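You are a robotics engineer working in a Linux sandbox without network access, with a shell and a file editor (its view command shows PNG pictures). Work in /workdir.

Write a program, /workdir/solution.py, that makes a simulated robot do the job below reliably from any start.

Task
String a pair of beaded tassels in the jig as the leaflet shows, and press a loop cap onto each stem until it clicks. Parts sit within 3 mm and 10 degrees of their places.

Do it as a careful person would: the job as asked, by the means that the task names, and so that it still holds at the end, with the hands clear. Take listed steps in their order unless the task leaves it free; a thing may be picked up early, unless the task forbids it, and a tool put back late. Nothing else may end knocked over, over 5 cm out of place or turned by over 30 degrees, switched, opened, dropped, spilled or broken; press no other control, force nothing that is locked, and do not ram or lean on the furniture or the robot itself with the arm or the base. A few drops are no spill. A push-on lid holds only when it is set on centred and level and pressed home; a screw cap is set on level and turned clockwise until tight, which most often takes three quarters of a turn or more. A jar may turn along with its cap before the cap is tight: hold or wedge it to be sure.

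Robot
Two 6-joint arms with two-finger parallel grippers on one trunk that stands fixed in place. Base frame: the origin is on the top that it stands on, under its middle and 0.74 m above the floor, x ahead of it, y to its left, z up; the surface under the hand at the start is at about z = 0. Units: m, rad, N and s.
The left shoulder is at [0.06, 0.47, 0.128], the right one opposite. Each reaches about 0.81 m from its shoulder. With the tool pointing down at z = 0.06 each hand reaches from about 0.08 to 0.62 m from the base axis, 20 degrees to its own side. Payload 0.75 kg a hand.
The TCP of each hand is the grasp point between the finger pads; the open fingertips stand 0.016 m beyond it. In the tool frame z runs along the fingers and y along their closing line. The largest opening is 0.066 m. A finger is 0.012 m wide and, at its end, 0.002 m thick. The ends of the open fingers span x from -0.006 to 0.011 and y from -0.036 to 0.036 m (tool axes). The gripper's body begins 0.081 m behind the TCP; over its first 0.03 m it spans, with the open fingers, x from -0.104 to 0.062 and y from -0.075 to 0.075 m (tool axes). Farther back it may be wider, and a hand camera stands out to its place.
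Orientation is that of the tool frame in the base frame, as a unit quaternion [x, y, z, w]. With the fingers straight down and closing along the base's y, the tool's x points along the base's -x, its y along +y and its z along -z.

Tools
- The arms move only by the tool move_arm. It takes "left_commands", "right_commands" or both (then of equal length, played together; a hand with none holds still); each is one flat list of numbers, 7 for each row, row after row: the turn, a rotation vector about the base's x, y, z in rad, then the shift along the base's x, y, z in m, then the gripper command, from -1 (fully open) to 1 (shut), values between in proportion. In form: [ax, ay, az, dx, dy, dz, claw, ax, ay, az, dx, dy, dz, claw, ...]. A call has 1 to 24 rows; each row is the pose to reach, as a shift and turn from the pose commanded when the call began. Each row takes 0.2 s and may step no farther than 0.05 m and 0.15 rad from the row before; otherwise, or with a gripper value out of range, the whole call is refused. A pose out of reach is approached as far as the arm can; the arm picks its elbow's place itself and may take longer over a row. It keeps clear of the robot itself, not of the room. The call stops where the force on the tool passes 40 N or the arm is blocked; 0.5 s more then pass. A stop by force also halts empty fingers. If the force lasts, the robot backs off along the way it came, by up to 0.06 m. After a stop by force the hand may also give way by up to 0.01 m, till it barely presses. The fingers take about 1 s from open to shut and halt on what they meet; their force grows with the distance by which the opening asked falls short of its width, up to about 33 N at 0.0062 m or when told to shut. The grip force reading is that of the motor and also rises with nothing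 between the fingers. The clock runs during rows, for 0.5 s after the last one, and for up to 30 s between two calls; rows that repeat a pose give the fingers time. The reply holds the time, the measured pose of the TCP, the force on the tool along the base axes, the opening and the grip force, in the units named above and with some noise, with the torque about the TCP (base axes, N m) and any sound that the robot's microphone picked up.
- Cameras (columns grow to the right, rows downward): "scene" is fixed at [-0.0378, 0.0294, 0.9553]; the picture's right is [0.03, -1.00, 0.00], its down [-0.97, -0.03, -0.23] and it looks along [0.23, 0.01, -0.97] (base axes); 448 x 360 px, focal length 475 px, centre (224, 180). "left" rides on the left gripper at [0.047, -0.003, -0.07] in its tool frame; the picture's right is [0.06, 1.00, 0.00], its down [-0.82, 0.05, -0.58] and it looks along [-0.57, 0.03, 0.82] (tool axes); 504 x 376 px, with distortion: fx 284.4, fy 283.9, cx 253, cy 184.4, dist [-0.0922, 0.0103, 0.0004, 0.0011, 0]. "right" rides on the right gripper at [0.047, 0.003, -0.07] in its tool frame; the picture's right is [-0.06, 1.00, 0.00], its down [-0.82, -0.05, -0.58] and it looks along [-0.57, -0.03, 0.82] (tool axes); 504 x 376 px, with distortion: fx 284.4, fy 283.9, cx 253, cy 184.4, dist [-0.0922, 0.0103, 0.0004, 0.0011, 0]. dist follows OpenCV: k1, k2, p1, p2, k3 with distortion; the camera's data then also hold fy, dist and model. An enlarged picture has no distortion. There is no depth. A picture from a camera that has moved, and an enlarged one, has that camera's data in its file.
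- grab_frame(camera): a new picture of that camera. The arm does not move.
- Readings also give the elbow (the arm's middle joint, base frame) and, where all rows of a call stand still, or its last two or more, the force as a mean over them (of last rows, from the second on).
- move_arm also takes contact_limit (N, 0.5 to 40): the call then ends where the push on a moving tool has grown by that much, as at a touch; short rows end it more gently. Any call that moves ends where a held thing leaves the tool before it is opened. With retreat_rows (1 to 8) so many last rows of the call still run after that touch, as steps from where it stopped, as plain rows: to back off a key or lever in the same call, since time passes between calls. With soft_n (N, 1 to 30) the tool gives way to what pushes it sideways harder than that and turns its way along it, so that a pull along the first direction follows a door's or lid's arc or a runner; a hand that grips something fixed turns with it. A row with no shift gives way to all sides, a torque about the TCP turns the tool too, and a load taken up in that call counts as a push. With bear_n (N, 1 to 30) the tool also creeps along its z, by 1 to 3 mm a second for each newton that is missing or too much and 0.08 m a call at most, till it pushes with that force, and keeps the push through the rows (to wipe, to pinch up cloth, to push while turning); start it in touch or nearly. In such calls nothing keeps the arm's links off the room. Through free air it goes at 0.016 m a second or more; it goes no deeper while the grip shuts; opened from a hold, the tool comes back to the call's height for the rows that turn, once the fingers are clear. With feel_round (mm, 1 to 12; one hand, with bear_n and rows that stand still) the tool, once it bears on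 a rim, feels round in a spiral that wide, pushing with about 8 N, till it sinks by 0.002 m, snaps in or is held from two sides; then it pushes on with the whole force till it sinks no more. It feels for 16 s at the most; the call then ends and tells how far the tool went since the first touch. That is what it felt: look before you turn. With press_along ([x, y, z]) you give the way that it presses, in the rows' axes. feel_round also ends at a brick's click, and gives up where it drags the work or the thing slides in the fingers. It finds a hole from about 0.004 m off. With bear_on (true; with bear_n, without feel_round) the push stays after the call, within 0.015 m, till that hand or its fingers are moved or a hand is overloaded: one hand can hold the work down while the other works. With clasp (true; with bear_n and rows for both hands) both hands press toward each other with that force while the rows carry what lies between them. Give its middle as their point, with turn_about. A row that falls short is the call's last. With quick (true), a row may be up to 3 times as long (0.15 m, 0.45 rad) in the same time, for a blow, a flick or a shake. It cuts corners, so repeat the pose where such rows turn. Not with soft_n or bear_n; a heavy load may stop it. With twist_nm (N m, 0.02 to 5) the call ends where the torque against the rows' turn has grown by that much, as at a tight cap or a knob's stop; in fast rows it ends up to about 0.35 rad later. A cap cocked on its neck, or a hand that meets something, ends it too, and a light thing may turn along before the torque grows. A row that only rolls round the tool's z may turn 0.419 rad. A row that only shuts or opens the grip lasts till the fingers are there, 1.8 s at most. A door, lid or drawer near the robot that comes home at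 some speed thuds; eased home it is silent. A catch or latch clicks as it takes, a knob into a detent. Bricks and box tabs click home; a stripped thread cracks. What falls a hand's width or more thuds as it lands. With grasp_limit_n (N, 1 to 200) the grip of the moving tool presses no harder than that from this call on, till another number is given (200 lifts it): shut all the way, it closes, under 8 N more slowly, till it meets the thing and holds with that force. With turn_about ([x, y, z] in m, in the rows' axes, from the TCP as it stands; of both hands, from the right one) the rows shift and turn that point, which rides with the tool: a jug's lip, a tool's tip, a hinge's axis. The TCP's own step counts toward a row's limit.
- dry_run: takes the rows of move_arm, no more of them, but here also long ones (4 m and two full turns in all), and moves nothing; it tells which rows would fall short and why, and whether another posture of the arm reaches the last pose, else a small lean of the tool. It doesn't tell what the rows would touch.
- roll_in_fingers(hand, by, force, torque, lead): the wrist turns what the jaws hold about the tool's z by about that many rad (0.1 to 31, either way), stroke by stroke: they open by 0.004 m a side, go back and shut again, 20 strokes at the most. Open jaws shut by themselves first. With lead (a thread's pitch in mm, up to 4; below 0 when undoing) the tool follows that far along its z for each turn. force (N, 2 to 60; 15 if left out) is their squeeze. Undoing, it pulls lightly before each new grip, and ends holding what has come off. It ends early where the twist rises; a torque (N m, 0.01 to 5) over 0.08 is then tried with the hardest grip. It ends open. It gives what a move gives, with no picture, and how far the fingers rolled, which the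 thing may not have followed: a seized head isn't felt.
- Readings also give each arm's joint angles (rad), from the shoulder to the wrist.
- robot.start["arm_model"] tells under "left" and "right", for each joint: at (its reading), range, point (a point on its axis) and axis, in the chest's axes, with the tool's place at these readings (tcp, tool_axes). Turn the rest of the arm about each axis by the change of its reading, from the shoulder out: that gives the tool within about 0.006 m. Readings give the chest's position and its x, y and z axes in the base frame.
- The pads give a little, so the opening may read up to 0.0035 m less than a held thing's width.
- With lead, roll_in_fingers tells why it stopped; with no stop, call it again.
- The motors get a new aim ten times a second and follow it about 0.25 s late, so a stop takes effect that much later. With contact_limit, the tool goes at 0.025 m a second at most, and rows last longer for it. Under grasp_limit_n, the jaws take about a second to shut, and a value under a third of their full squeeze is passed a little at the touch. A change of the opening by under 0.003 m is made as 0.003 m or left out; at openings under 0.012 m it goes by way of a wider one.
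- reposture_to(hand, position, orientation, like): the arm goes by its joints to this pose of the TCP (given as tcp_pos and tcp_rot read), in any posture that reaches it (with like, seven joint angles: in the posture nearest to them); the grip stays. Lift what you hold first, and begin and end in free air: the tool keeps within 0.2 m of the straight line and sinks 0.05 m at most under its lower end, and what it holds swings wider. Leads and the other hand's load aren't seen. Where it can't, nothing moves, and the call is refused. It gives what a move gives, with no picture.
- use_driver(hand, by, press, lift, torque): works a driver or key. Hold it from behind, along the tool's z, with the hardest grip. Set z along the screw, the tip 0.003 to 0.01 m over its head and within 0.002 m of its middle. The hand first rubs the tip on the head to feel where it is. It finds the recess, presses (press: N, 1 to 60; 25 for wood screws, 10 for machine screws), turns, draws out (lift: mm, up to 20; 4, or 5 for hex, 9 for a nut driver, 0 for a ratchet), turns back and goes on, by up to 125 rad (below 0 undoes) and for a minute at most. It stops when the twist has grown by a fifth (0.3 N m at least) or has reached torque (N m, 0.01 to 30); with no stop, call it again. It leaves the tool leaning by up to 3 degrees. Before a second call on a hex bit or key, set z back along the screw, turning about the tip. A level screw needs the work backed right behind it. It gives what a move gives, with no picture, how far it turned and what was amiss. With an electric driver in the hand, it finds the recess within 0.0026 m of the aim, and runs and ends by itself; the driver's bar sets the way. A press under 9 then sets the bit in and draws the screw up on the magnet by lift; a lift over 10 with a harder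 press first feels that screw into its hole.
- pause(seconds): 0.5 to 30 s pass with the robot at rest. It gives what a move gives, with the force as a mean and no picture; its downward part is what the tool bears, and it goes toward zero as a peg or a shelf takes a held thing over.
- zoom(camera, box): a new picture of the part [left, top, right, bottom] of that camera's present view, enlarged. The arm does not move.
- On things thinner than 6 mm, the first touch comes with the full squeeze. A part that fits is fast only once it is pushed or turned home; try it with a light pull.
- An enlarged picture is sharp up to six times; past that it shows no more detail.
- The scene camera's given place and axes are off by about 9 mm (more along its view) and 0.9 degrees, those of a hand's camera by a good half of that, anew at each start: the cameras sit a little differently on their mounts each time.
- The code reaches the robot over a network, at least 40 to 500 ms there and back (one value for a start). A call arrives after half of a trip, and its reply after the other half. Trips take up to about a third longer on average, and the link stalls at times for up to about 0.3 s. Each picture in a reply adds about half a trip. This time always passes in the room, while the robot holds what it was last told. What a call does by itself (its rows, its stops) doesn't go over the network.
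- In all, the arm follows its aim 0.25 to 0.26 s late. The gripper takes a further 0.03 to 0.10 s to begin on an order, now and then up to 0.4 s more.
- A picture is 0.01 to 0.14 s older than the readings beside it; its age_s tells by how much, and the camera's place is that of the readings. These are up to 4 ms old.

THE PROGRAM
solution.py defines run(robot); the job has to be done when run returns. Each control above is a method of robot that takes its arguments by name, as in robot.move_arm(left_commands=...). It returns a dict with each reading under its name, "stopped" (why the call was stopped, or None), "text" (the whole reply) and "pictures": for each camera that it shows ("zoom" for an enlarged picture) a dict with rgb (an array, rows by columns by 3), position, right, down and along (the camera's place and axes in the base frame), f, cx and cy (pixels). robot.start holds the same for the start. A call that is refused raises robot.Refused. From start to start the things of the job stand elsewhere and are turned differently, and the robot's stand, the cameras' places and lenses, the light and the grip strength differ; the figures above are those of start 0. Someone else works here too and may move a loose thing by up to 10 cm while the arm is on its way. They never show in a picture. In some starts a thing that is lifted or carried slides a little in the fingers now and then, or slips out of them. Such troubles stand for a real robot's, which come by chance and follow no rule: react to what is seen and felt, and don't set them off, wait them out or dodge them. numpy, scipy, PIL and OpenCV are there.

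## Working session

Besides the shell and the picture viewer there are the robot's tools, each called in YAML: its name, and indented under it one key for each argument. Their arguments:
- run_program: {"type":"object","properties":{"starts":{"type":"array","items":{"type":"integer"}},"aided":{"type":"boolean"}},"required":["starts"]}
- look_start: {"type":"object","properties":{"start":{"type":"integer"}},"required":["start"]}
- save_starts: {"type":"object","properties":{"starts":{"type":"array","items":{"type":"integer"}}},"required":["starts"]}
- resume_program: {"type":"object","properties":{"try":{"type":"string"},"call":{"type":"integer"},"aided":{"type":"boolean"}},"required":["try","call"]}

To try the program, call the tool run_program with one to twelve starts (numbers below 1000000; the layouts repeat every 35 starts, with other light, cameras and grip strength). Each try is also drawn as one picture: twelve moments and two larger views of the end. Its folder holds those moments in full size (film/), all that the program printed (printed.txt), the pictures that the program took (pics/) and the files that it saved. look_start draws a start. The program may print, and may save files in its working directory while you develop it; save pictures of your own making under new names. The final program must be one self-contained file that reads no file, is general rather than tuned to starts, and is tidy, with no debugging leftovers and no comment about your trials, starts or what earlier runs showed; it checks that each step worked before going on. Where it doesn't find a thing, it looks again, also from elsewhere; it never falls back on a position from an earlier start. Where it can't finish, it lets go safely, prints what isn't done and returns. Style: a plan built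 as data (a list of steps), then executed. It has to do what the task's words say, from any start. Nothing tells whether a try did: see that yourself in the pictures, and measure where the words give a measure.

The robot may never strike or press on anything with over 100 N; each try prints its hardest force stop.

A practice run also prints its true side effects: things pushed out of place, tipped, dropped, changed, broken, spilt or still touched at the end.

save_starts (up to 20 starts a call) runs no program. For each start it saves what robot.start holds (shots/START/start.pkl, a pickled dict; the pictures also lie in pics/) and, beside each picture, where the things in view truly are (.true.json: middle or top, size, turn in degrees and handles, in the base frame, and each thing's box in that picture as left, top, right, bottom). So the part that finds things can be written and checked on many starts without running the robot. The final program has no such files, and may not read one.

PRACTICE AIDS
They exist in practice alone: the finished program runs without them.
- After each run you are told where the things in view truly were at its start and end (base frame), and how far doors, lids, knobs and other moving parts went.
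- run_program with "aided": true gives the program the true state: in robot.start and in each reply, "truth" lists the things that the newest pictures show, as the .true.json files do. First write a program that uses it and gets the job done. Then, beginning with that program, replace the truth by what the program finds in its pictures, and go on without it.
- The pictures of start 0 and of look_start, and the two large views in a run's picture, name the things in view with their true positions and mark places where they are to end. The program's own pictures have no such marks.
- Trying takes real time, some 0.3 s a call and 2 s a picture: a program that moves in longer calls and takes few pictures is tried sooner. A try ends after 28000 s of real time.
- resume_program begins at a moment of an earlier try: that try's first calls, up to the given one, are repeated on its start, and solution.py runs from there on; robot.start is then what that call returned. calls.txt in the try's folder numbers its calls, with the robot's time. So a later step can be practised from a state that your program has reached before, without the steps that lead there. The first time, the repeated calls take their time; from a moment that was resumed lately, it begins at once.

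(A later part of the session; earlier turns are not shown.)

```bash
cd /workdir && cat src/e_room.py src/e_stock.py
```

```text
# ---------------------------------------------------------------- keeping clear

def finger_spheres():
    rows = []
    for back in (1, 5, 11, 19, 30, 46, 66, 82):
        radius = min(0.75 + 0.21 * back, 14)
        rows += [(x, radius, 15.8 - back, radius + 0.08 * back)
                 for x in np.linspace(-1 - 0.41 * back + radius, 8.7 + 0.3 * back - radius, 3)]
    return np.array(rows) * MM


# Spheres (x, y, z, radius) that cover the hand in the tool's axes, each with a margin.
FINGER_SPHERES = finger_spheres()
BODY_SPHERES = np.array([(x, y, -90, 22) for x in (-10, 10) for y in (-62, -32, 0, 32, 62)]
                        + [(53, 0, -86, 24), (36, 0, -104, 28), (-70, 0, -118, 34), (-102, 0, -118, 36)]
                        + [(0, 0, z, 52) for z in (-130, -165, -200)]) * MM
# Upright cylinders (x, y, radius, top): the robot's mast and the arms' feet.
ROBOT_COLUMNS = [(0.01, 0, 0.06, 1.0), (0.06, 0.47, 0.092, 0.2), (0.06, -0.47, 0.092, 0.2),
                 (0.06, 0.47, 0.11, 0.025), (0.06, -0.47, 0.11, 0.025)]
CLUTTER_HEIGHT = 40 * MM


def hand_spheres(opening):
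    fingers = [(FINGER_SPHERES + [0, opening / 2, 0, 0]) * [1, side, 1, 1] for side in (-1, 1)]
    return np.vstack([*fingers, BODY_SPHERES])


class Obstacles:
    """What an arm has to keep clear of at one moment."""

    def __init__(self, room, arm, columns):
        self.room, self.kinematics, self.snags = room, arm.kinematics, arm.snags
        self.boxes, self.columns = room.boxes(), np.array(columns, np.float32)

    def distance(self, points):
        x, y, z = np.moveaxis(points.astype(np.float32)[..., None], -2, 0)
        aside = np.hypot(x - self.columns[:, 0], y - self.columns[:, 1]) - self.columns[:, 2]
        above = z - self.columns[:, 3]
        least = (np.hypot(np.maximum(aside, 0), np.maximum(above, 0)) + np.minimum(np.maximum(aside, above), 0)).min(-1)
        clutter = np.hypot(self.room.overview.at(self.room.clutter, points), np.maximum(z[..., 0] - CLUTTER_HEIGHT, 0))
        return np.min([least, clutter, z[..., 0]] + [box_distance(box, points) for box in self.boxes], 0)

    def clearance(self, q, spheres):
        """For each posture, the least gap round the hand's spheres and the forearm; none near a snag."""
        chain = self.kinematics.chain(q)
        hand = chain.tcp[:, None] + spheres[:, :3] @ chain.tool.transpose(0, 2, 1)
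        forearm = np.linspace(chain.wrist, chain.elbow, 6, axis=1)[:, 1:]
        gaps = self.distance(np.concatenate([hand, forearm], 1)) - np.r_[spheres[:, 3], [0.055] * 5]
        return np.min([gaps.min(1)] + [0.06 * (norm(q - snag) - 0.3) for snag in self.snags], 0)

    def strain(self, q):
        """A cost that grows near the ends of the joints' useful ranges, and is endless beyond them."""
        lowest = np.maximum(self.kinematics.limits[:, 0] + 0.08, [-2, -9, 0.62, -9, 0.25, -9])
        spare = np.minimum(q - lowest, np.minimum(self.kinematics.limits[:, 1] - 0.06, [2, 9, 9, 9, 9, 9]) - q)
        return np.where(spare.min(-1) > 0, np.sum((0.12 / (np.abs(spare) + 0.04)) ** 2, -1), np.inf)

    def route(self, start, goal, spheres, margin=12 * MM):
        """Postures by which to reach a goal: the shortest clear way through some raised postures."""
        ends, chance = self.kinematics.chain(np.array([start, goal])), np.random.default_rng(0)
        posts = [np.array([start, goal])]
        between = start + np.linspace(0, 1, 5)[:, None] * (goal - start)
        for rise, stray in ((0.01, 0.03), (0.025, 0.08), (0.04, 0.2), (0.07, 0.2), (0.11, 0.2), (0.18, 0.2)):
            for strayed in (between, *between + stray * chance.normal(size=(4, 5, 6)) * [1, 1, 1, 1.5, 1.5, 2]):
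                chain = self.kinematics.chain(strayed)
                posts.append(self.kinematics.posture(chain.tcp + UP * rise, chain.tool))
        posts = np.vstack(posts)
        gaps = self.clearance(posts, spheres)

        def is_clear(q, gap):
            away = norm(self.kinematics.chain(q).tcp[:, None] - ends.tcp)
            return gap > np.minimum(margin, (gaps[:2] - MM + margin * away / 0.12).min(1))

        posts = posts[(np.arange(len(posts)) < 2) | np.isfinite(self.strain(posts)) & is_clear(posts, gaps)]
        tcp = self.kinematics.chain(posts).tcp
        lengths = np.hypot(norm(tcp[:, None] - tcp), 0.25 * norm(posts[:, None] - posts)) + 0.01
        checked = set()
        while True:
            before, path = dijkstra(lengths, indices=1, return_predecessors=True)[1], [0]
            while path[-1] > 1 or len(path) == 1:
                path.append(before[path[-1]])
            if path[-1] < 0:
                if margin > 4 * MM:
                    return self.route(start, goal, spheres, margin / 2)
                raise Trouble("there is no clear way")
            for a, b in set(zip(path, path[1:])) - checked:
                q = np.linspace(posts[a], posts[b], 2 + int(lengths[a, b] / 0.008))
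                checked.add((a, b))
                if not is_clear(q, self.clearance(q, spheres)).all():
                    lengths[a, b] = lengths[b, a] = np.inf
                    break
            else:
                return list(posts[path[1:]])


# ---------------------------------------------------------------- the room and its parts

# Poses of the left hand (x, y, z, yaw, pitch, roll) that the right hand mirrors.
READY, PARKED = (0.25, 0.22, 0.26, 0, 0, 0), (0.28, 0.48, 0.27, -30, 10, 0)
SURVEY = [(0.23, 0.14, 0.24, 70, 35, 5), (0.22, 0.36, 0.24, 60, 35, -25), (0.14, 0.22, 0.24, 20, 30, 0),
          (0.14, 0.16, 0.23, -20, -15, -10), (0.33, 0.18, 0.24, -40, -5, -5), (0.22, 0.25, 0.23, -50, -35, 0),
          (0.19, 0.36, 0.24, -60, 5, 0), (0.31, 0.35, 0.24, -80, 25, 10), (0.33, 0.22, 0.24, -100, 30, 20),
          (0.25, 0.38, 0.24, -130, 35, 0), (0.23, 0.15, 0.24, -170, 35, 10), (0.24, 0.24, 0.24, -190, 30, 0)]
SURVEY_VARIANTS = [(0, 0, 0, 0, 0, 0), (0, 0.02, 0.015, 12, 0, 0), (0, 0.01, 0.03, -10, 5, 0)]


def mirrored(arm, place):
    x, y, z, yaw, pitch, roll = place
    return Pose(np.array([x, y * arm.side, z]), tool_axes(yaw * arm.side * DEG, pitch * DEG, roll * arm.side * DEG))


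def survey(arms, variant):
    """Views of the whole table from both hands, which stay above all that stands on it."""
    def go(place):
        follow_together({arm: [arm.kinematics.posture(*mirrored(arm, place))] for arm in arms})

    views = []
    go(READY)
    for place in SURVEY:
        go(np.add(place, SURVEY_VARIANTS[variant % len(SURVEY_VARIANTS)]))
        views += [arm.look() for arm in arms]
    go(READY)
    go(PARKED)
    return views


def fit_part(kind, guesses, patches, **options):
    """The best fit from some guesses; for a loop cap, with the turn of its loop."""
    if kind.shape is not CAP:
        return best_fit(kind.shape, guesses, patches, **options)
    looped = []
    for body in (fit(CAP, guess, patches, **options) for guess in guesses):
        around = [patch(view, body.position, LOOPED_CAP.extent + 3 * MM, view.held) for view in patches]
        looped += search(LOOPED_CAP, around, body.axes @ about(2, np.arange(0, 180, 12) * DEG), [0, 0, 0], 1)
    return best_fit(LOOPED_CAP, looped, patches, **options)


def fit_resting(kind, views, ground, count, reach=7 * MM):
    """A kind's best pose near a point of the ground: upright, or with its axis in one of count directions."""
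    others, play, options = directions(count, 0 if kind.two_ended else -1), 15 * DEG, {}
    if kind.shape is TASSEL:
        others, play = about(2, np.arange(0, 360, 6) * DEG) @ about(1, 91 * DEG), 3 * DEG
        options = {"widths": (3, 2, 1.5, 1, 0.7, 0.5, 0.4)}
    patches, fits = [patch(view, ground + UP * kind.foot, kind.span + reach + 3 * MM) for view in views], []
    for orientations, depth, play in ((np.eye(3)[None], 0, 2 * DEG), (others, 3 * MM * (len(views) > 1), play)):
        heights = -(orientations[:, 2] @ kind.shape.points.T).min(1) - kind.foot
        guesses = search(kind.shape, patches, orientations, [reach, reach, depth], 2 + count // 100, np.outer(heights, UP))
        if kind.shape is CAP and orientations is others:
            guesses += [Pose(guess.position, guess.axes @ about(0, np.pi)) for guess in guesses[:2]]
        fits.append(fit_part(kind, guesses, patches, leeway=([4 * MM, 4 * MM, 1.5 * MM], play), **options))
    return fits[1] if fits[1].evidence > fits[0].evidence + 3 * len(views) else fits[0]


class Part:
    """Something loose: the kinds that it may be, each with its best pose, and the close views of it."""

    def __init__(self, fits, surety):
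        self.surety, self.views, self.known, self.failures = surety, [], False, 0
        self.weigh(fits)

    def weigh(self, fits):
        self.fits = fits
        self.assume(max(fits, key=lambda kind: fits[kind].evidence))

    def assume(self, kind):
        self.kind, self.pose = kind, Pose(*self.fits[kind][:2])

    def doubt(self, kind):
        """A cost for taking it to be of a kind."""
        if kind not in self.fits:
            return np.inf
        behind = max(found.score for found in self.fits.values()) - self.fits[kind].score
        return 12 * behind - 4 * np.log(self.surety) + 2 * self.failures

    def columns(self):
        """Upright cylinders (x, y, radius, top) that hold it."""
        if self.kind.shape is TASSEL:
            along, radii = np.array([[-19, 0, 20, *range(40, 134, 10)], [14, 13, 13] + [5] * 10]) * MM
            x, y, z = (self.pose.position + along[:, None] * self.pose.axes[:, 2]).T
            return list(zip(x, y, radii, z + radii))
        points, (x, y, z) = self.kind.shape.points @ self.pose.axes.T, self.pose.position
        columns = [(x, y, norm(points[:, :2]).max(), z + points[:, 2].max())]
        if self.kind.shape is CAP:
            x, y, z = self.pose.position + self.pose.axes[:, 2] * LOOP_HEIGHT
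            columns.append((x, y, 5 * MM, z + 5 * MM))
        return columns


HOVER = 3 * MM


class Stem:
    """A socket of the jig and what is strung in it."""

    def __init__(self, arm, socket):
        self.arm, self.strung = arm, []
        self.place(socket)

    def place(self, socket):
        self.socket, self.tip = socket, socket + UP * (TASSEL_LENGTH - SOCKET_DEPTH)

    def bare(self):
        """The length of stem above the last part."""
        return TASSEL_LENGTH - sum(kind.rise for kind in self.strung)

    def top(self):
        """Where the last part's origin rests."""
        kind = self.strung[-1]
        return self.tip + UP * (kind.foot - (CAP_DEPTH if kind.shape is CAP else self.bare() + kind.rise))

    def stations(self, kind, gap=6 * MM):
        """Where the next part's origin is just before it goes on, and where it is let go."""
        if kind.shape is TASSEL:
            return [self.socket + UP * (kind.foot + HOVER + 2 * MM), self.socket + UP * (kind.foot - SOCKET_DEPTH + MM)]
        depth = CAP_DEPTH if kind.shape is CAP else min(self.bare() - gap, 45 * MM)
        return [self.tip + UP * (kind.foot + HOVER), self.tip + UP * (kind.foot - depth)]

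    def columns(self):
        x, y, z = self.tip
        columns = [(x, y, 3 * MM, z)] if self.strung else []
        for kind, top in zip(self.strung, z - TASSEL_LENGTH + np.cumsum([kind.rise for kind in self.strung])):
            columns.append((x, y, kind.shape.radius, top + (26 * MM if kind.shape is CAP else 0)))
        return columns


class Room:
    """The table and what is on it."""

    def __init__(self, arms, views, features):
        self.arms, self.parts, self.blanks, self.surveys, self.fruitless = arms, [], [], 0, 0
        self.overview = Overview(views, 14 * MM, 1.5 * MM)
        self.jig, self.leaflet = find_jig(views), find_leaflet(features, self.overview)
        rough = Overview(views, BOARD_SIZE[2], 3 * MM).wooden_blocks(BOARD_SIZE, False)[:2]
        self.boards = [board for board in (fit_block(BOARD, pose, views) for pose in rough) if board.score > 0.25]
        self.clutter = find_clutter(self.overview, self.boxes())
        pins = grid([-1, 0, 1], [-1, 0, 1], [0]) * PIN_PITCH
        self.fixtures = ROBOT_COLUMNS + [(x, y, 2.5 * MM, PIN_TOP) for board in self.boards
                                         for x, y, _ in board.position + pins @ board.axes.T]
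        sockets = self.sockets_near([arm.kinematics.shoulder for arm in arms])
        self.stems = [Stem(arm, socket) for arm, socket in zip(arms, sockets)]
        self.find_parts(views)
        self.fixtures += [(*part.pose.position[:2], 19 * MM, PIN_TOP + MM) for part in self.parts
                          if part.kind.shape is TASSEL]

    def update(self, views):
        """Takes in a new survey."""
        self.fruitless += 1
        with contextlib.suppress(Trouble):
            self.jig = find_jig(views)
        for stem, socket in zip(self.stems, self.sockets_near([stem.socket for stem in self.stems])):
            if norm(socket - stem.socket) > 4 * MM:
                stem.place(socket)
        self.find_parts(views)

    def sockets(self):
        return self.jig.position * [1, 1, 0] + UP * JIG_SIZE[2] + np.outer([1, -1], self.lengthwise()) * SOCKET_OFFSET

    def sockets_near(self, points):
        """The sockets in the order that brings them nearest to two points."""
        return min([self.sockets(), self.sockets()[::-1]], key=lambda pair: sum(norm(pair - points) ** 4))

    def has_clicked(self, stem):
        return any(norm(place - stem.tip) < 45 * MM for arm in self.arms for place in arm.clicks)

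    def lengthwise(self):
        return unit(self.jig.axes[:, 0] * [1, 1, 0])

    def boxes(self):
        return [self.leaflet, solid(self.jig, JIG_SIZE), *(solid(board, BOARD_SIZE) for board in self.boards)]

    def obstacles(self, arm, without=()):
        """All but some parts or stems, with the other arm parked."""
        things = [thing for thing in self.parts + self.stems if thing not in without]
        parked = (PARKED[0], -arm.side * PARKED[1], 0.11, 0.6)
        return Obstacles(self, arm, [*self.fixtures, parked, *(column for thing in things for column in thing.columns())])

    def ground(self, point):
        """The point of the table, a board or the jig under another; at an edge, one between their heights."""
        around = point * [1, 1, 0] + 6 * MM * heading(np.arange(6))
        tops = [(box_distance(box, around) < 0) * (box.position[2] + box.half[2]) for box in self.boxes()[1:]]
        return np.r_[point[:2], np.max(tops, 0).mean()]

    def sightings(self, views):
        """Rows of a colour, a point where something small of that colour shows, and how clearly."""
        for z, on_jig in ((11 * MM, False), (JIG_SIZE[2] + 8 * MM, True)):
            overview = Overview(views, z, 1.2 * MM)
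            cells = overview.ground
            area = (box_distance(self.boxes()[1], cells * [1, 1, 0]) < 0) == on_jig
            area &= (cells[..., 0] > 0) & (np.abs(cells[..., 1]) < 0.52)
            area &= (self.overview.at(self.clutter, cells) > 9 * MM) & (box_distance(self.leaflet, cells) > -4 * MM)
            for x, y, radius in [column[:3] for column in ROBOT_COLUMNS] + [(*s[:2], 22 * MM) for s in self.sockets()]:
                area &= norm(cells[..., :2] - [x, y]) > radius
            maps = {colour: cv2.GaussianBlur(np.float32(mask), (0, 0), 4) * 1.8
                    for colour, mask in colour_masks(overview.tint).items()}
            maps["plain"] = overview.glints() / 2
            for colour, image in maps.items():
                for cell in map(tuple, overview.peaks(image, 0.5, 14 * MM)):
                    if area[cell]:
                        yield colour, cells[cell], min(image[cell], 1)

    def find_parts(self, views):
        parts, self.parts, self.stale = [], [], False
        self.surveys += 1
        for colour, point, clearness in self.sightings(views):
            near = best_views(views, point + 12 * MM * heading(np.arange(6)), 4)
            if near:
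                fits = {kind: fit_resting(kind, near, self.ground(point), 40)
                        for kind in KINDS.values() if kind.colour == colour}
                score = max(found.score for found in fits.values())
                parts.append(Part(fits, clearness * np.clip(score / 0.4, 0.1, 1)))
                parts[-1].failures = 3 * sum(norm((point - blank)[:2]) < 8 * MM for blank in self.blanks)
        for part in sorted(parts, key=lambda part: -part.surety):
            if part.surety > 0.3 and all(norm((part.pose.position - other.pose.position)[:2]) > 11 * MM
                                         for other in self.parts):
                self.parts.append(part)
        DEV('stock', self)  # dev

    def likeliest(self, kind, arm):
        """The part that is best taken for a kind by an arm, or None."""
        def cost(part):
            place = part.pose.position
            astray = min(box_distance(box, place) for box in self.boxes()[1:])
            return part.doubt(kind) + (astray / 0.08) ** 2 - 2 * np.tanh(place[1] * arm.side / 0.1) - part.known

        return min((part for part in self.parts if cost(part) < 16), key=cost, default=None)
```

```bash
cd /workdir && cat src/f_grasp.py src/g_look.py
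```

```text
# ---------------------------------------------------------------- choosing grasps

YAWS = np.arange(-180, 180, 15) * DEG
# The tool's pitch against a part's axis.
PITCHES = np.r_[-110:-40:10, -40:40:5, 40:111:10] * DEG
# Where a part may lie between the pads (tool x, y, z), with a cost for being near their ends.
PAD_SPOTS = np.array([(4, 0, 8), (4, 0, 10.5), (4, 0, 12.5), (2, 0, 13), (6, 0, 12.5), (4, 0, 14.2)]) * MM
PAD_COSTS = np.array([0, 0.3, 1, 2, 2, 5])
# Ever less careful ways to go round a part: the gap beside it, the least clearance and a cost.
ALLOWANCES = [(5.5 * MM, 0.5 * MM, 0), (3 * MM, 0.5 * MM, 2), (2.5 * MM, -MM, 8), (2 * MM, -3.5 * MM, 22)]
APPROACH, TASSEL_APPROACH = 32 * MM, 72 * MM
Grasp = namedtuple("Grasp", "tool way jaws held cost")


def within(outer, inner):
    """A pose that is given in another's axes, in the axes of the base."""
    return Pose(outer.position + (outer.axes @ inner.position[..., None])[..., 0], outer.axes @ inner.axes)


def inverse(pose):
    axes = np.swapaxes(pose.axes, -1, -2)
    return Pose(-(axes @ pose.position[..., None])[..., 0], axes)


def shifted(pose, shift):
    return Pose(pose.position + shift, pose.axes)


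def pick_row(poses, index):
    return Pose(poses.position[index], poses.axes[index])


def cheapest(poses, costs, lack):
    if not np.isfinite(costs).any():
        raise Trouble(f"there is {lack}")
    return pick_row(poses, costs.argmin())


def holds(kind, pitch, spot=PAD_SPOTS[2]):
    """A part's pose in the tool's axes when gripped at a pitch and at a spot of the pads."""
    axes = np.swapaxes(tool_axes(0 * pitch, pitch), -1, -2)
    return Pose(spot - axes[..., 2] * kind.hold, axes)


def load_spheres(kind, held):
    if kind.shape is TASSEL:
        along, radii = np.array([[-19, 0, 23, 54], [16, 14, 14, 8]]) * MM
    else:
        along, radii = np.zeros(1), np.array([kind.shape.extent])
    return np.c_[held.position + along[:, None] * held.axes[:, 2], radii]


def is_hidden(kind, held):
    """A tassel that hangs far off the tool's axis is behind the fingers or out of the picture."""
    return (angle_between(held.axes[..., 2], -UP) > 23 * DEG) & (kind.shape is TASSEL)


def overhang(kind, held):
    """How far the fingertips reach below a held part's lower face."""
    tips = FINGER[:2] - held.position[..., None, :]
    return -(tips @ held.axes[..., 2:])[..., 0].min(-1) - kind.foot


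def pose_costs(obstacles, stations, opening, least):
    """For tool poses that go through some stations: a cost that grows with strain and narrow gaps."""
    postures = [obstacles.kinematics.posture(*station) for station in stations]
    costs = np.max([obstacles.strain(q) for q in postures], 0)
    costs[(np.abs(np.diff(postures, axis=0)) > 1).any((0, 2))] = np.inf
    gaps = np.full(len(costs), np.inf)
    for q in postures:
        alive = np.isfinite(costs) & (gaps > least)
        gaps[alive] = np.minimum(gaps[alive], obstacles.clearance(q[alive], hand_spheres(opening)))
    return np.where(gaps > least, costs + (2.5 * MM / (np.abs(gaps - least) + 1.2 * MM)) ** 2, np.inf)


def deliveries(obstacles, kind, held, places, yaws=YAWS):
    """For each hold and each yaw: the cost of leading the part upright through some places."""
    hold, yaw = grid(np.arange(len(held.position)), np.arange(len(yaws))).T
    stations = [within(Pose(place, about(2, yaws[yaw])), inverse(pick_row(held, hold))) for place in places]
    return pose_costs(obstacles, stations, kind.width + 6 * MM, 0).reshape(-1, len(yaws))


def upright_frames(part):
    """Axes of a part with each end that may be the upper one along z, and y level."""
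    ups = part.pose.axes[:, 2] * np.array([[1], [-1]])[:1 + part.kind.two_ended]
    return about(2, np.arctan2(ups[:, 1], ups[:, 0])) @ about(1, np.arccos(np.clip(ups[:, 2], -1, 1)))


def best_grasp(obstacles, part, pitch_costs, near=None):
    """The cheapest grasp of a part, given what each pitch costs later on; None if there is none."""
    kind, frames = part.kind, upright_frames(part)
    end, yaw, pitch, spot = grid(*map(np.arange, map(len, (frames, YAWS, PITCHES, PAD_SPOTS)))).T
    held = holds(kind, PITCHES[pitch], PAD_SPOTS[spot])
    tool = within(Pose(part.pose.position, frames[end] @ about(2, YAWS[yaw])), inverse(held))
    costs = pitch_costs[pitch] + PAD_COSTS[spot] + (angle_between(tool.axes[:, :, 2], -UP) / 0.6) ** 2
    costs += (tool.axes[:, 2, 1] / 0.2) ** 2
    if near is not None:
        costs += np.minimum(np.sum(np.square(tool.axes - near), (1, 2)) / 0.2, 2.5)
    usable = np.isfinite(costs) & (tool.axes[:, 2, 2] < -0.6) & (np.abs(tool.axes[:, 2, 1]) < 0.55)
    if kind.shape is CAP:
        usable &= overhang(kind, held) < 0.5 * MM
    rows = np.flatnonzero(usable)
    tool, held, costs = pick_row(tool, rows), pick_row(held, rows), costs[rows]
    way = unit(UP - tool.axes[:, :, 1] * tool.axes[:, 2:, 1]) * (TASSEL_APPROACH if kind.shape is TASSEL else APPROACH)
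    stations, options = [shifted(tool, way * share) for share in (0, 0.35, 1)], []
    for gap, least, penalty in ALLOWANCES:
        jaws = max(kind.width, 10 * MM) + 2 * gap
        total = costs + penalty + pose_costs(obstacles, stations, jaws, least)
        if np.isfinite(total).any():
            i = total.argmin()
            options.append(Grasp(pick_row(tool, i), way[i], jaws, pick_row(held, i), total[i]))
            if total[i] < costs.min() + 3 + 3 * penalty:
                break
    return min(options, key=lambda grasp: grasp.cost, default=None)


def pitch_costs(obstacles, kind, places):
    """What each pitch costs when the part is led through some places."""
    costs = deliveries(obstacles, kind, holds(kind, PITCHES), [places[0] + UP * 12 * MM, places[1]]).min(1)
    best, leeway = (3 * DEG, 10 * DEG) if kind.shape is TASSEL else (8 * DEG, 40 * DEG)
    return costs + ((PITCHES - best) / leeway) ** 2 + 20 * is_hidden(kind, holds(kind, PITCHES))


def viewpoint(arm, obstacles, point, shunned=None):
    """A clear pose from which the camera looks down on a point, not too near a shunned place."""
    yaw, pitch, back = grid(YAWS, np.arange(-30, 61, 15) * DEG, [45 * MM, 75 * MM, 120 * MM]).T
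    axes = tool_axes(yaw, pitch)
    tools = Pose(point - axes[:, :, 2] * back[:, None] - axes[:, :, 0] * 10 * MM, axes)
    cameras = within(tools, Pose(*arm.kinematics.camera_in_tool())).position
    costs = pose_costs(obstacles, [tools], arm.jaws, 5 * MM) + back / 0.05
    costs += ((angle_between(cameras - point, UP) - 24 * DEG) / (12 * DEG)) ** 2
    costs += 0.3 * np.sum(np.square(arm.kinematics.posture(*tools) - arm.q), 1)
    if shunned is not None:
        costs += 20 * (angle_between(cameras - point, shunned - point) < 25 * DEG)
    return cheapest(tools, costs, "no place to look from")


def lookout(arm, obstacles, hover, target, size, shunned):
    """A pose near the hover from which the camera sees a target past the load, not along some shunned sights."""
    kind, held = arm.load
    offsets = grid(np.arange(-70, 71, 10), np.arange(-70, 71, 10), [-25, -10, 5, 20]) * MM
    postures = arm.kinematics.posture(hover.position + offsets, np.broadcast_to(hover.axes, (len(offsets), 3, 3)))
    view = arm.sight(arm.kinematics.posture(*hover))
    sights, load = target - offsets - view.position, within(hover, held).position - view.position
    spots = (target - offsets)[:, None] + size * np.array([0 * X, X, -X, Y, -Y])
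    costs = ~view.shows(spots).reshape(-1, 5) @ [200.0, 25, 25, 25, 25]
    beside = (angle_between(sights, load) - (kind.shape.radius + 3 * MM) / norm(load)) * norm(sights)
    costs += 80 * np.clip(1 - beside / size, 0, 1.5) ** 2
    costs += obstacles.strain(postures) + (norm(offsets) / 0.04) ** 2 + 8 * (offsets[:, 2] < 0)
    costs += np.minimum(((angle_between(sights, -UP) - 24 * DEG) / (10 * DEG)) ** 2, 10)
    costs += (np.maximum(angle_between(sights, view.axes[:, 2]) - 28 * DEG, 0) / (4 * DEG)) ** 2
    costs += 500 * (obstacles.clearance(postures, arm.spheres()) < np.where(offsets[:, 2] < 0, 10 * MM, 3 * MM))
    for sight in shunned:
        costs += 30 * np.exp(-angle_between(sights, sight) / (15 * DEG))
    return shifted(hover, offsets[costs.argmin()])


def resting_place(arm, obstacles, near):
    """A pose that sets the load on a free spot of the table near a point, as upright as the hand allows."""
    kind, held = arm.load
    spots = grid(np.arange(0.1, 0.43, 0.02), np.arange(-0.36, 0.37, 0.02), [0.07])
    crowding = (0.07 - obstacles.distance(spots)) / (3 * MM) + norm(spots - near) / 0.05
    rows = np.argsort(crowding)[:12]
    spot, yaw, pitch = grid(rows, np.arange(len(YAWS)), np.arange(-60, 61, 10)).T
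    axes = tool_axes(YAWS[yaw], pitch * DEG)
    points = np.vstack([held.position + kind.shape.points @ held.axes.T, FINGER[:2]]) - held.position
    places = spots[spot] * [1, 1, 0] + np.outer(2.5 * MM - (axes[:, 2] @ points.T).min(1), UP)
    tools = Pose(places - axes @ held.position, axes)
    tilt = angle_between(axes @ held.axes[:, 2], UP)
    costs = crowding[spot] + pose_costs(obstacles, [tools, shifted(tools, UP * APPROACH)], kind.width + 10 * MM, 0)
    costs += (np.minimum(tilt, np.pi - tilt if kind.two_ended else np.pi) / (15 * DEG)) ** 2
    return cheapest(tools, costs + 0.1 * np.sum(np.square(arm.kinematics.posture(*tools) - arm.q), 1), "no free spot")


# ---------------------------------------------------------------- going about and looking closely

# The least share of a shape's edges that shows a thing: beyond doubt, where it is sought, where it was just put.
CLEAR, SEEN, GLIMPSED = 0.52, 0.36, 0.22


def go(room, arm, goal, pace=1.0):
    """Takes an arm to a pose by a clear way; after a halt, by another."""
    def attempt():
        arm.follow(room.obstacles(arm).route(arm.q, arm.kinematics.posture(*goal), arm.spheres()), pace)

    try:
        attempt()
    except Halt:
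        attempt()


def is_parked(arm):
    return norm(arm.pose().position - mirrored(arm, PARKED).position) < 0.04


def park(room, arm):
    if not is_parked(arm):
        go(room, arm, mirrored(arm, PARKED))


def travel(room, arm, goal, pace=1.0):
    """Takes an arm to a pose, once the other arm is out of the way."""
    for other in room.arms:
        if other is not arm:
            park(room, other)
    go(room, arm, goal, pace)


def take_stock(room):
    for arm in room.arms:
        park(room, arm)
        arm.jaws = WIDEST
    room.update(survey(room.arms, room.surveys))


def whole(kind):
    return LOOPED_CAP if kind.shape is CAP else kind.shape


def examine(room, arm, part):
    """Looks at a part from where the arm is; tells whether it is there."""
    place = part.pose.position
    view = arm.look() if part.kind.shape is TASSEL else arm.zoom(place, 24 * MM)
    part.views = part.views[-2:] + [view]
    if not part.known:
        part.weigh({kind: fit_resting(kind, part.views, room.ground(place), 300) for kind in part.fits})
    shape, patches = whole(part.kind), [patch(view, part.pose.position, part.kind.span + 7 * MM)]
    guesses = search(shape, patches, [part.pose.axes], [4 * MM, 4 * MM, 0], 1)
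    found = best_fit(shape, guesses, patches, leeway=([3 * MM, 3 * MM, 0.7 * MM], 2 * DEG))
    DEV('examine', shape, found, view, Pose(place, part.pose.axes), part, colour_at(view, arm.grey, found.position, shape.radius))  # dev
    if found.score < SEEN or colour_at(view, arm.grey, found.position, shape.radius) != part.kind.colour:
        return False
    stands = angle_between(found.axes[:, 2], UP) < 7 * DEG
    if stands:
        found = found._replace(axes=swing(found.axes[:, 2], UP) @ found.axes)
    apart = max(angle_between(other.position - place, view.position - place) for other in part.views)
    if part.known or stands or apart > 20 * DEG:
        part.known, part.surety = True, 1.0
        part.weigh({part.kind: found})
    return True


def leading_end(kind, pose):
    return pose.position - pose.axes[:, 2] * kind.foot


def examine_load(arm):
    """Measures how the part lies in the fingers."""
    kind, held = arm.load
    if is_hidden(kind, held):
        return
    radius = 36 * MM if kind.shape is TASSEL else kind.span + 6 * MM
    view = arm.zoom(within(arm.pose(), held).position, radius).in_tool()
    patches = [patch(view, held.position, radius + 4 * MM, held=kind.shape is not TASSEL)]
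    options = {"leeway": ([2 * MM, 0.5 * MM, MM], 4 * DEG), "pivot": kind.hold}
    if kind.shape is TASSEL:
        options["leeway"] = [1.5 * MM, 0.3 * MM, MM], [0.7 * DEG, 3 * DEG, DEG]
        guesses = [Pose(held.position + X * shift + (held.axes - axes)[:, 2] * kind.hold, axes)
                   for shift in (-2 * MM, 2 * MM) for axes in about(1, np.arange(-14, 15, 2) * DEG) @ held.axes]
    else:
        guesses = search(kind.shape, patches, held.axes @ directions(120, 0.3), [5 * MM, MM, 3 * MM], 3)
    found, other = fit(whole(kind), held, patches, **options), fit_part(kind, guesses, patches, **options)
    if other.evidence > found.evidence + 2 + min(angle_between(other.axes[:, 2], held.axes[:, 2]) / (5 * DEG), 3):
        found = other
    DEV('held', whole(kind), found, view, held)  # dev
    shows = found.score > (SEEN + GLIMPSED) / 2
    if kind.shape is TASSEL:
        shows = colour_at(view, arm.grey, found.position + found.axes[:, 2] * 25 * MM, 16 * MM) == kind.colour
    if not shows:
        raise Trouble(f"the {kind.name} does not lie in the fingers as it should")
    arm.load = kind, Pose(*found[:2])


def find_upright(arm, shape, place, reach, colour=None, least=SEEN):
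    """Looks for an upright shape near a place whose height is about known; gives the fit or None."""
    view = arm.zoom(place, min(shape.extent, shape.radius + 6 * MM) + reach + 4 * MM)
    patches = [patch(view, place, shape.extent + reach + 5 * MM)]
    level_view = angle_between(view.position - place, UP) > 50 * DEG
    turns, cells = (np.arange(0, 180, 15) * DEG, 1) if shape is LOOPED_CAP else ([0], 3)
    middles = (np.arange(cells) * 2 + 1 - cells) * reach / cells
    guesses = [search(shape, patches, [about(2, turned)], [reach / cells, reach / cells, 3 * MM * level_view], 1, [x, y, 0])[0]
               for turned, x, y in grid(turns, middles, middles)]
    found = best_fit(shape, guesses, patches, widths=(0.6, 0.4, 0.3, 0.25, 0.25),
                     leeway=([3 * MM, 3 * MM, (0.3 + level_view) * MM], np.multiply([1.5, 1.5, 10], DEG)))
    DEV('target', shape, found, view, Pose(place, np.eye(3)), None, colour_at(view, arm.grey, found.position, shape.radius))  # dev
    if found.score > least and colour in (None, colour_at(view, arm.grey, found.position, shape.radius)):
        return found
    return None


def locate(room, arm, hover, shape, place):
    """Carries the load round a target till two sights of it cross; gives that point."""
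    sights, lines = [stem.socket + UP * 30 * MM - place for stem in room.stems if stem.strung], []
    for least in (CLEAR, CLEAR, CLEAR, SEEN, SEEN, SEEN):
        travel(room, arm, lookout(arm, room.obstacles(arm), hover, place, shape.radius + 7 * MM, sights))
        found, camera = find_upright(arm, shape, place, 7 * MM, least=least), arm.sight(arm.q).position
        sights.append(place - camera)
        if found:
            ray = unit(found.position - camera)
            lines.append(np.c_[np.eye(3), found.position] - np.outer(ray, np.r_[ray, ray @ found.position]))
            for other in lines[:-1]:
                rows = np.vstack([other, lines[-1], 0.2 * np.r_[UP, place[2]]])
                point, misfit = np.linalg.lstsq(rows[:, :3], rows[:, 3], rcond=None)[:2]
                DEV('crossing', point * 1e3, np.sqrt(misfit) * 1e3)  # dev
                if misfit[0] < MM ** 2:
                    return point
    room.stale = True
    raise Trouble("the stem or its socket is not to be seen")


def find_topmost(room, arm, stem, least=SEEN):
    """Looks, from several sides if need be, for a stem's last part in its place; gives the fit or None."""
    kind, shunned = stem.strung[-1], None
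    shape, place, colour = whole(kind), stem.top(), kind.colour
    if kind.shape is TASSEL:
        shape, place, colour, least = rod(12 * MM), stem.tip, None, SEEN
    for attempt in range(3):
        if attempt or not arm.sight(arm.q).shows(place + shape.radius * heading(np.arange(6))).all():
            travel(room, arm, viewpoint(arm, room.obstacles(arm), place, shunned))
        found = find_upright(arm, shape, place, 5 * MM, colour, least)
        if found:
            return found
        shunned = arm.sight(arm.q).position
    return None
```

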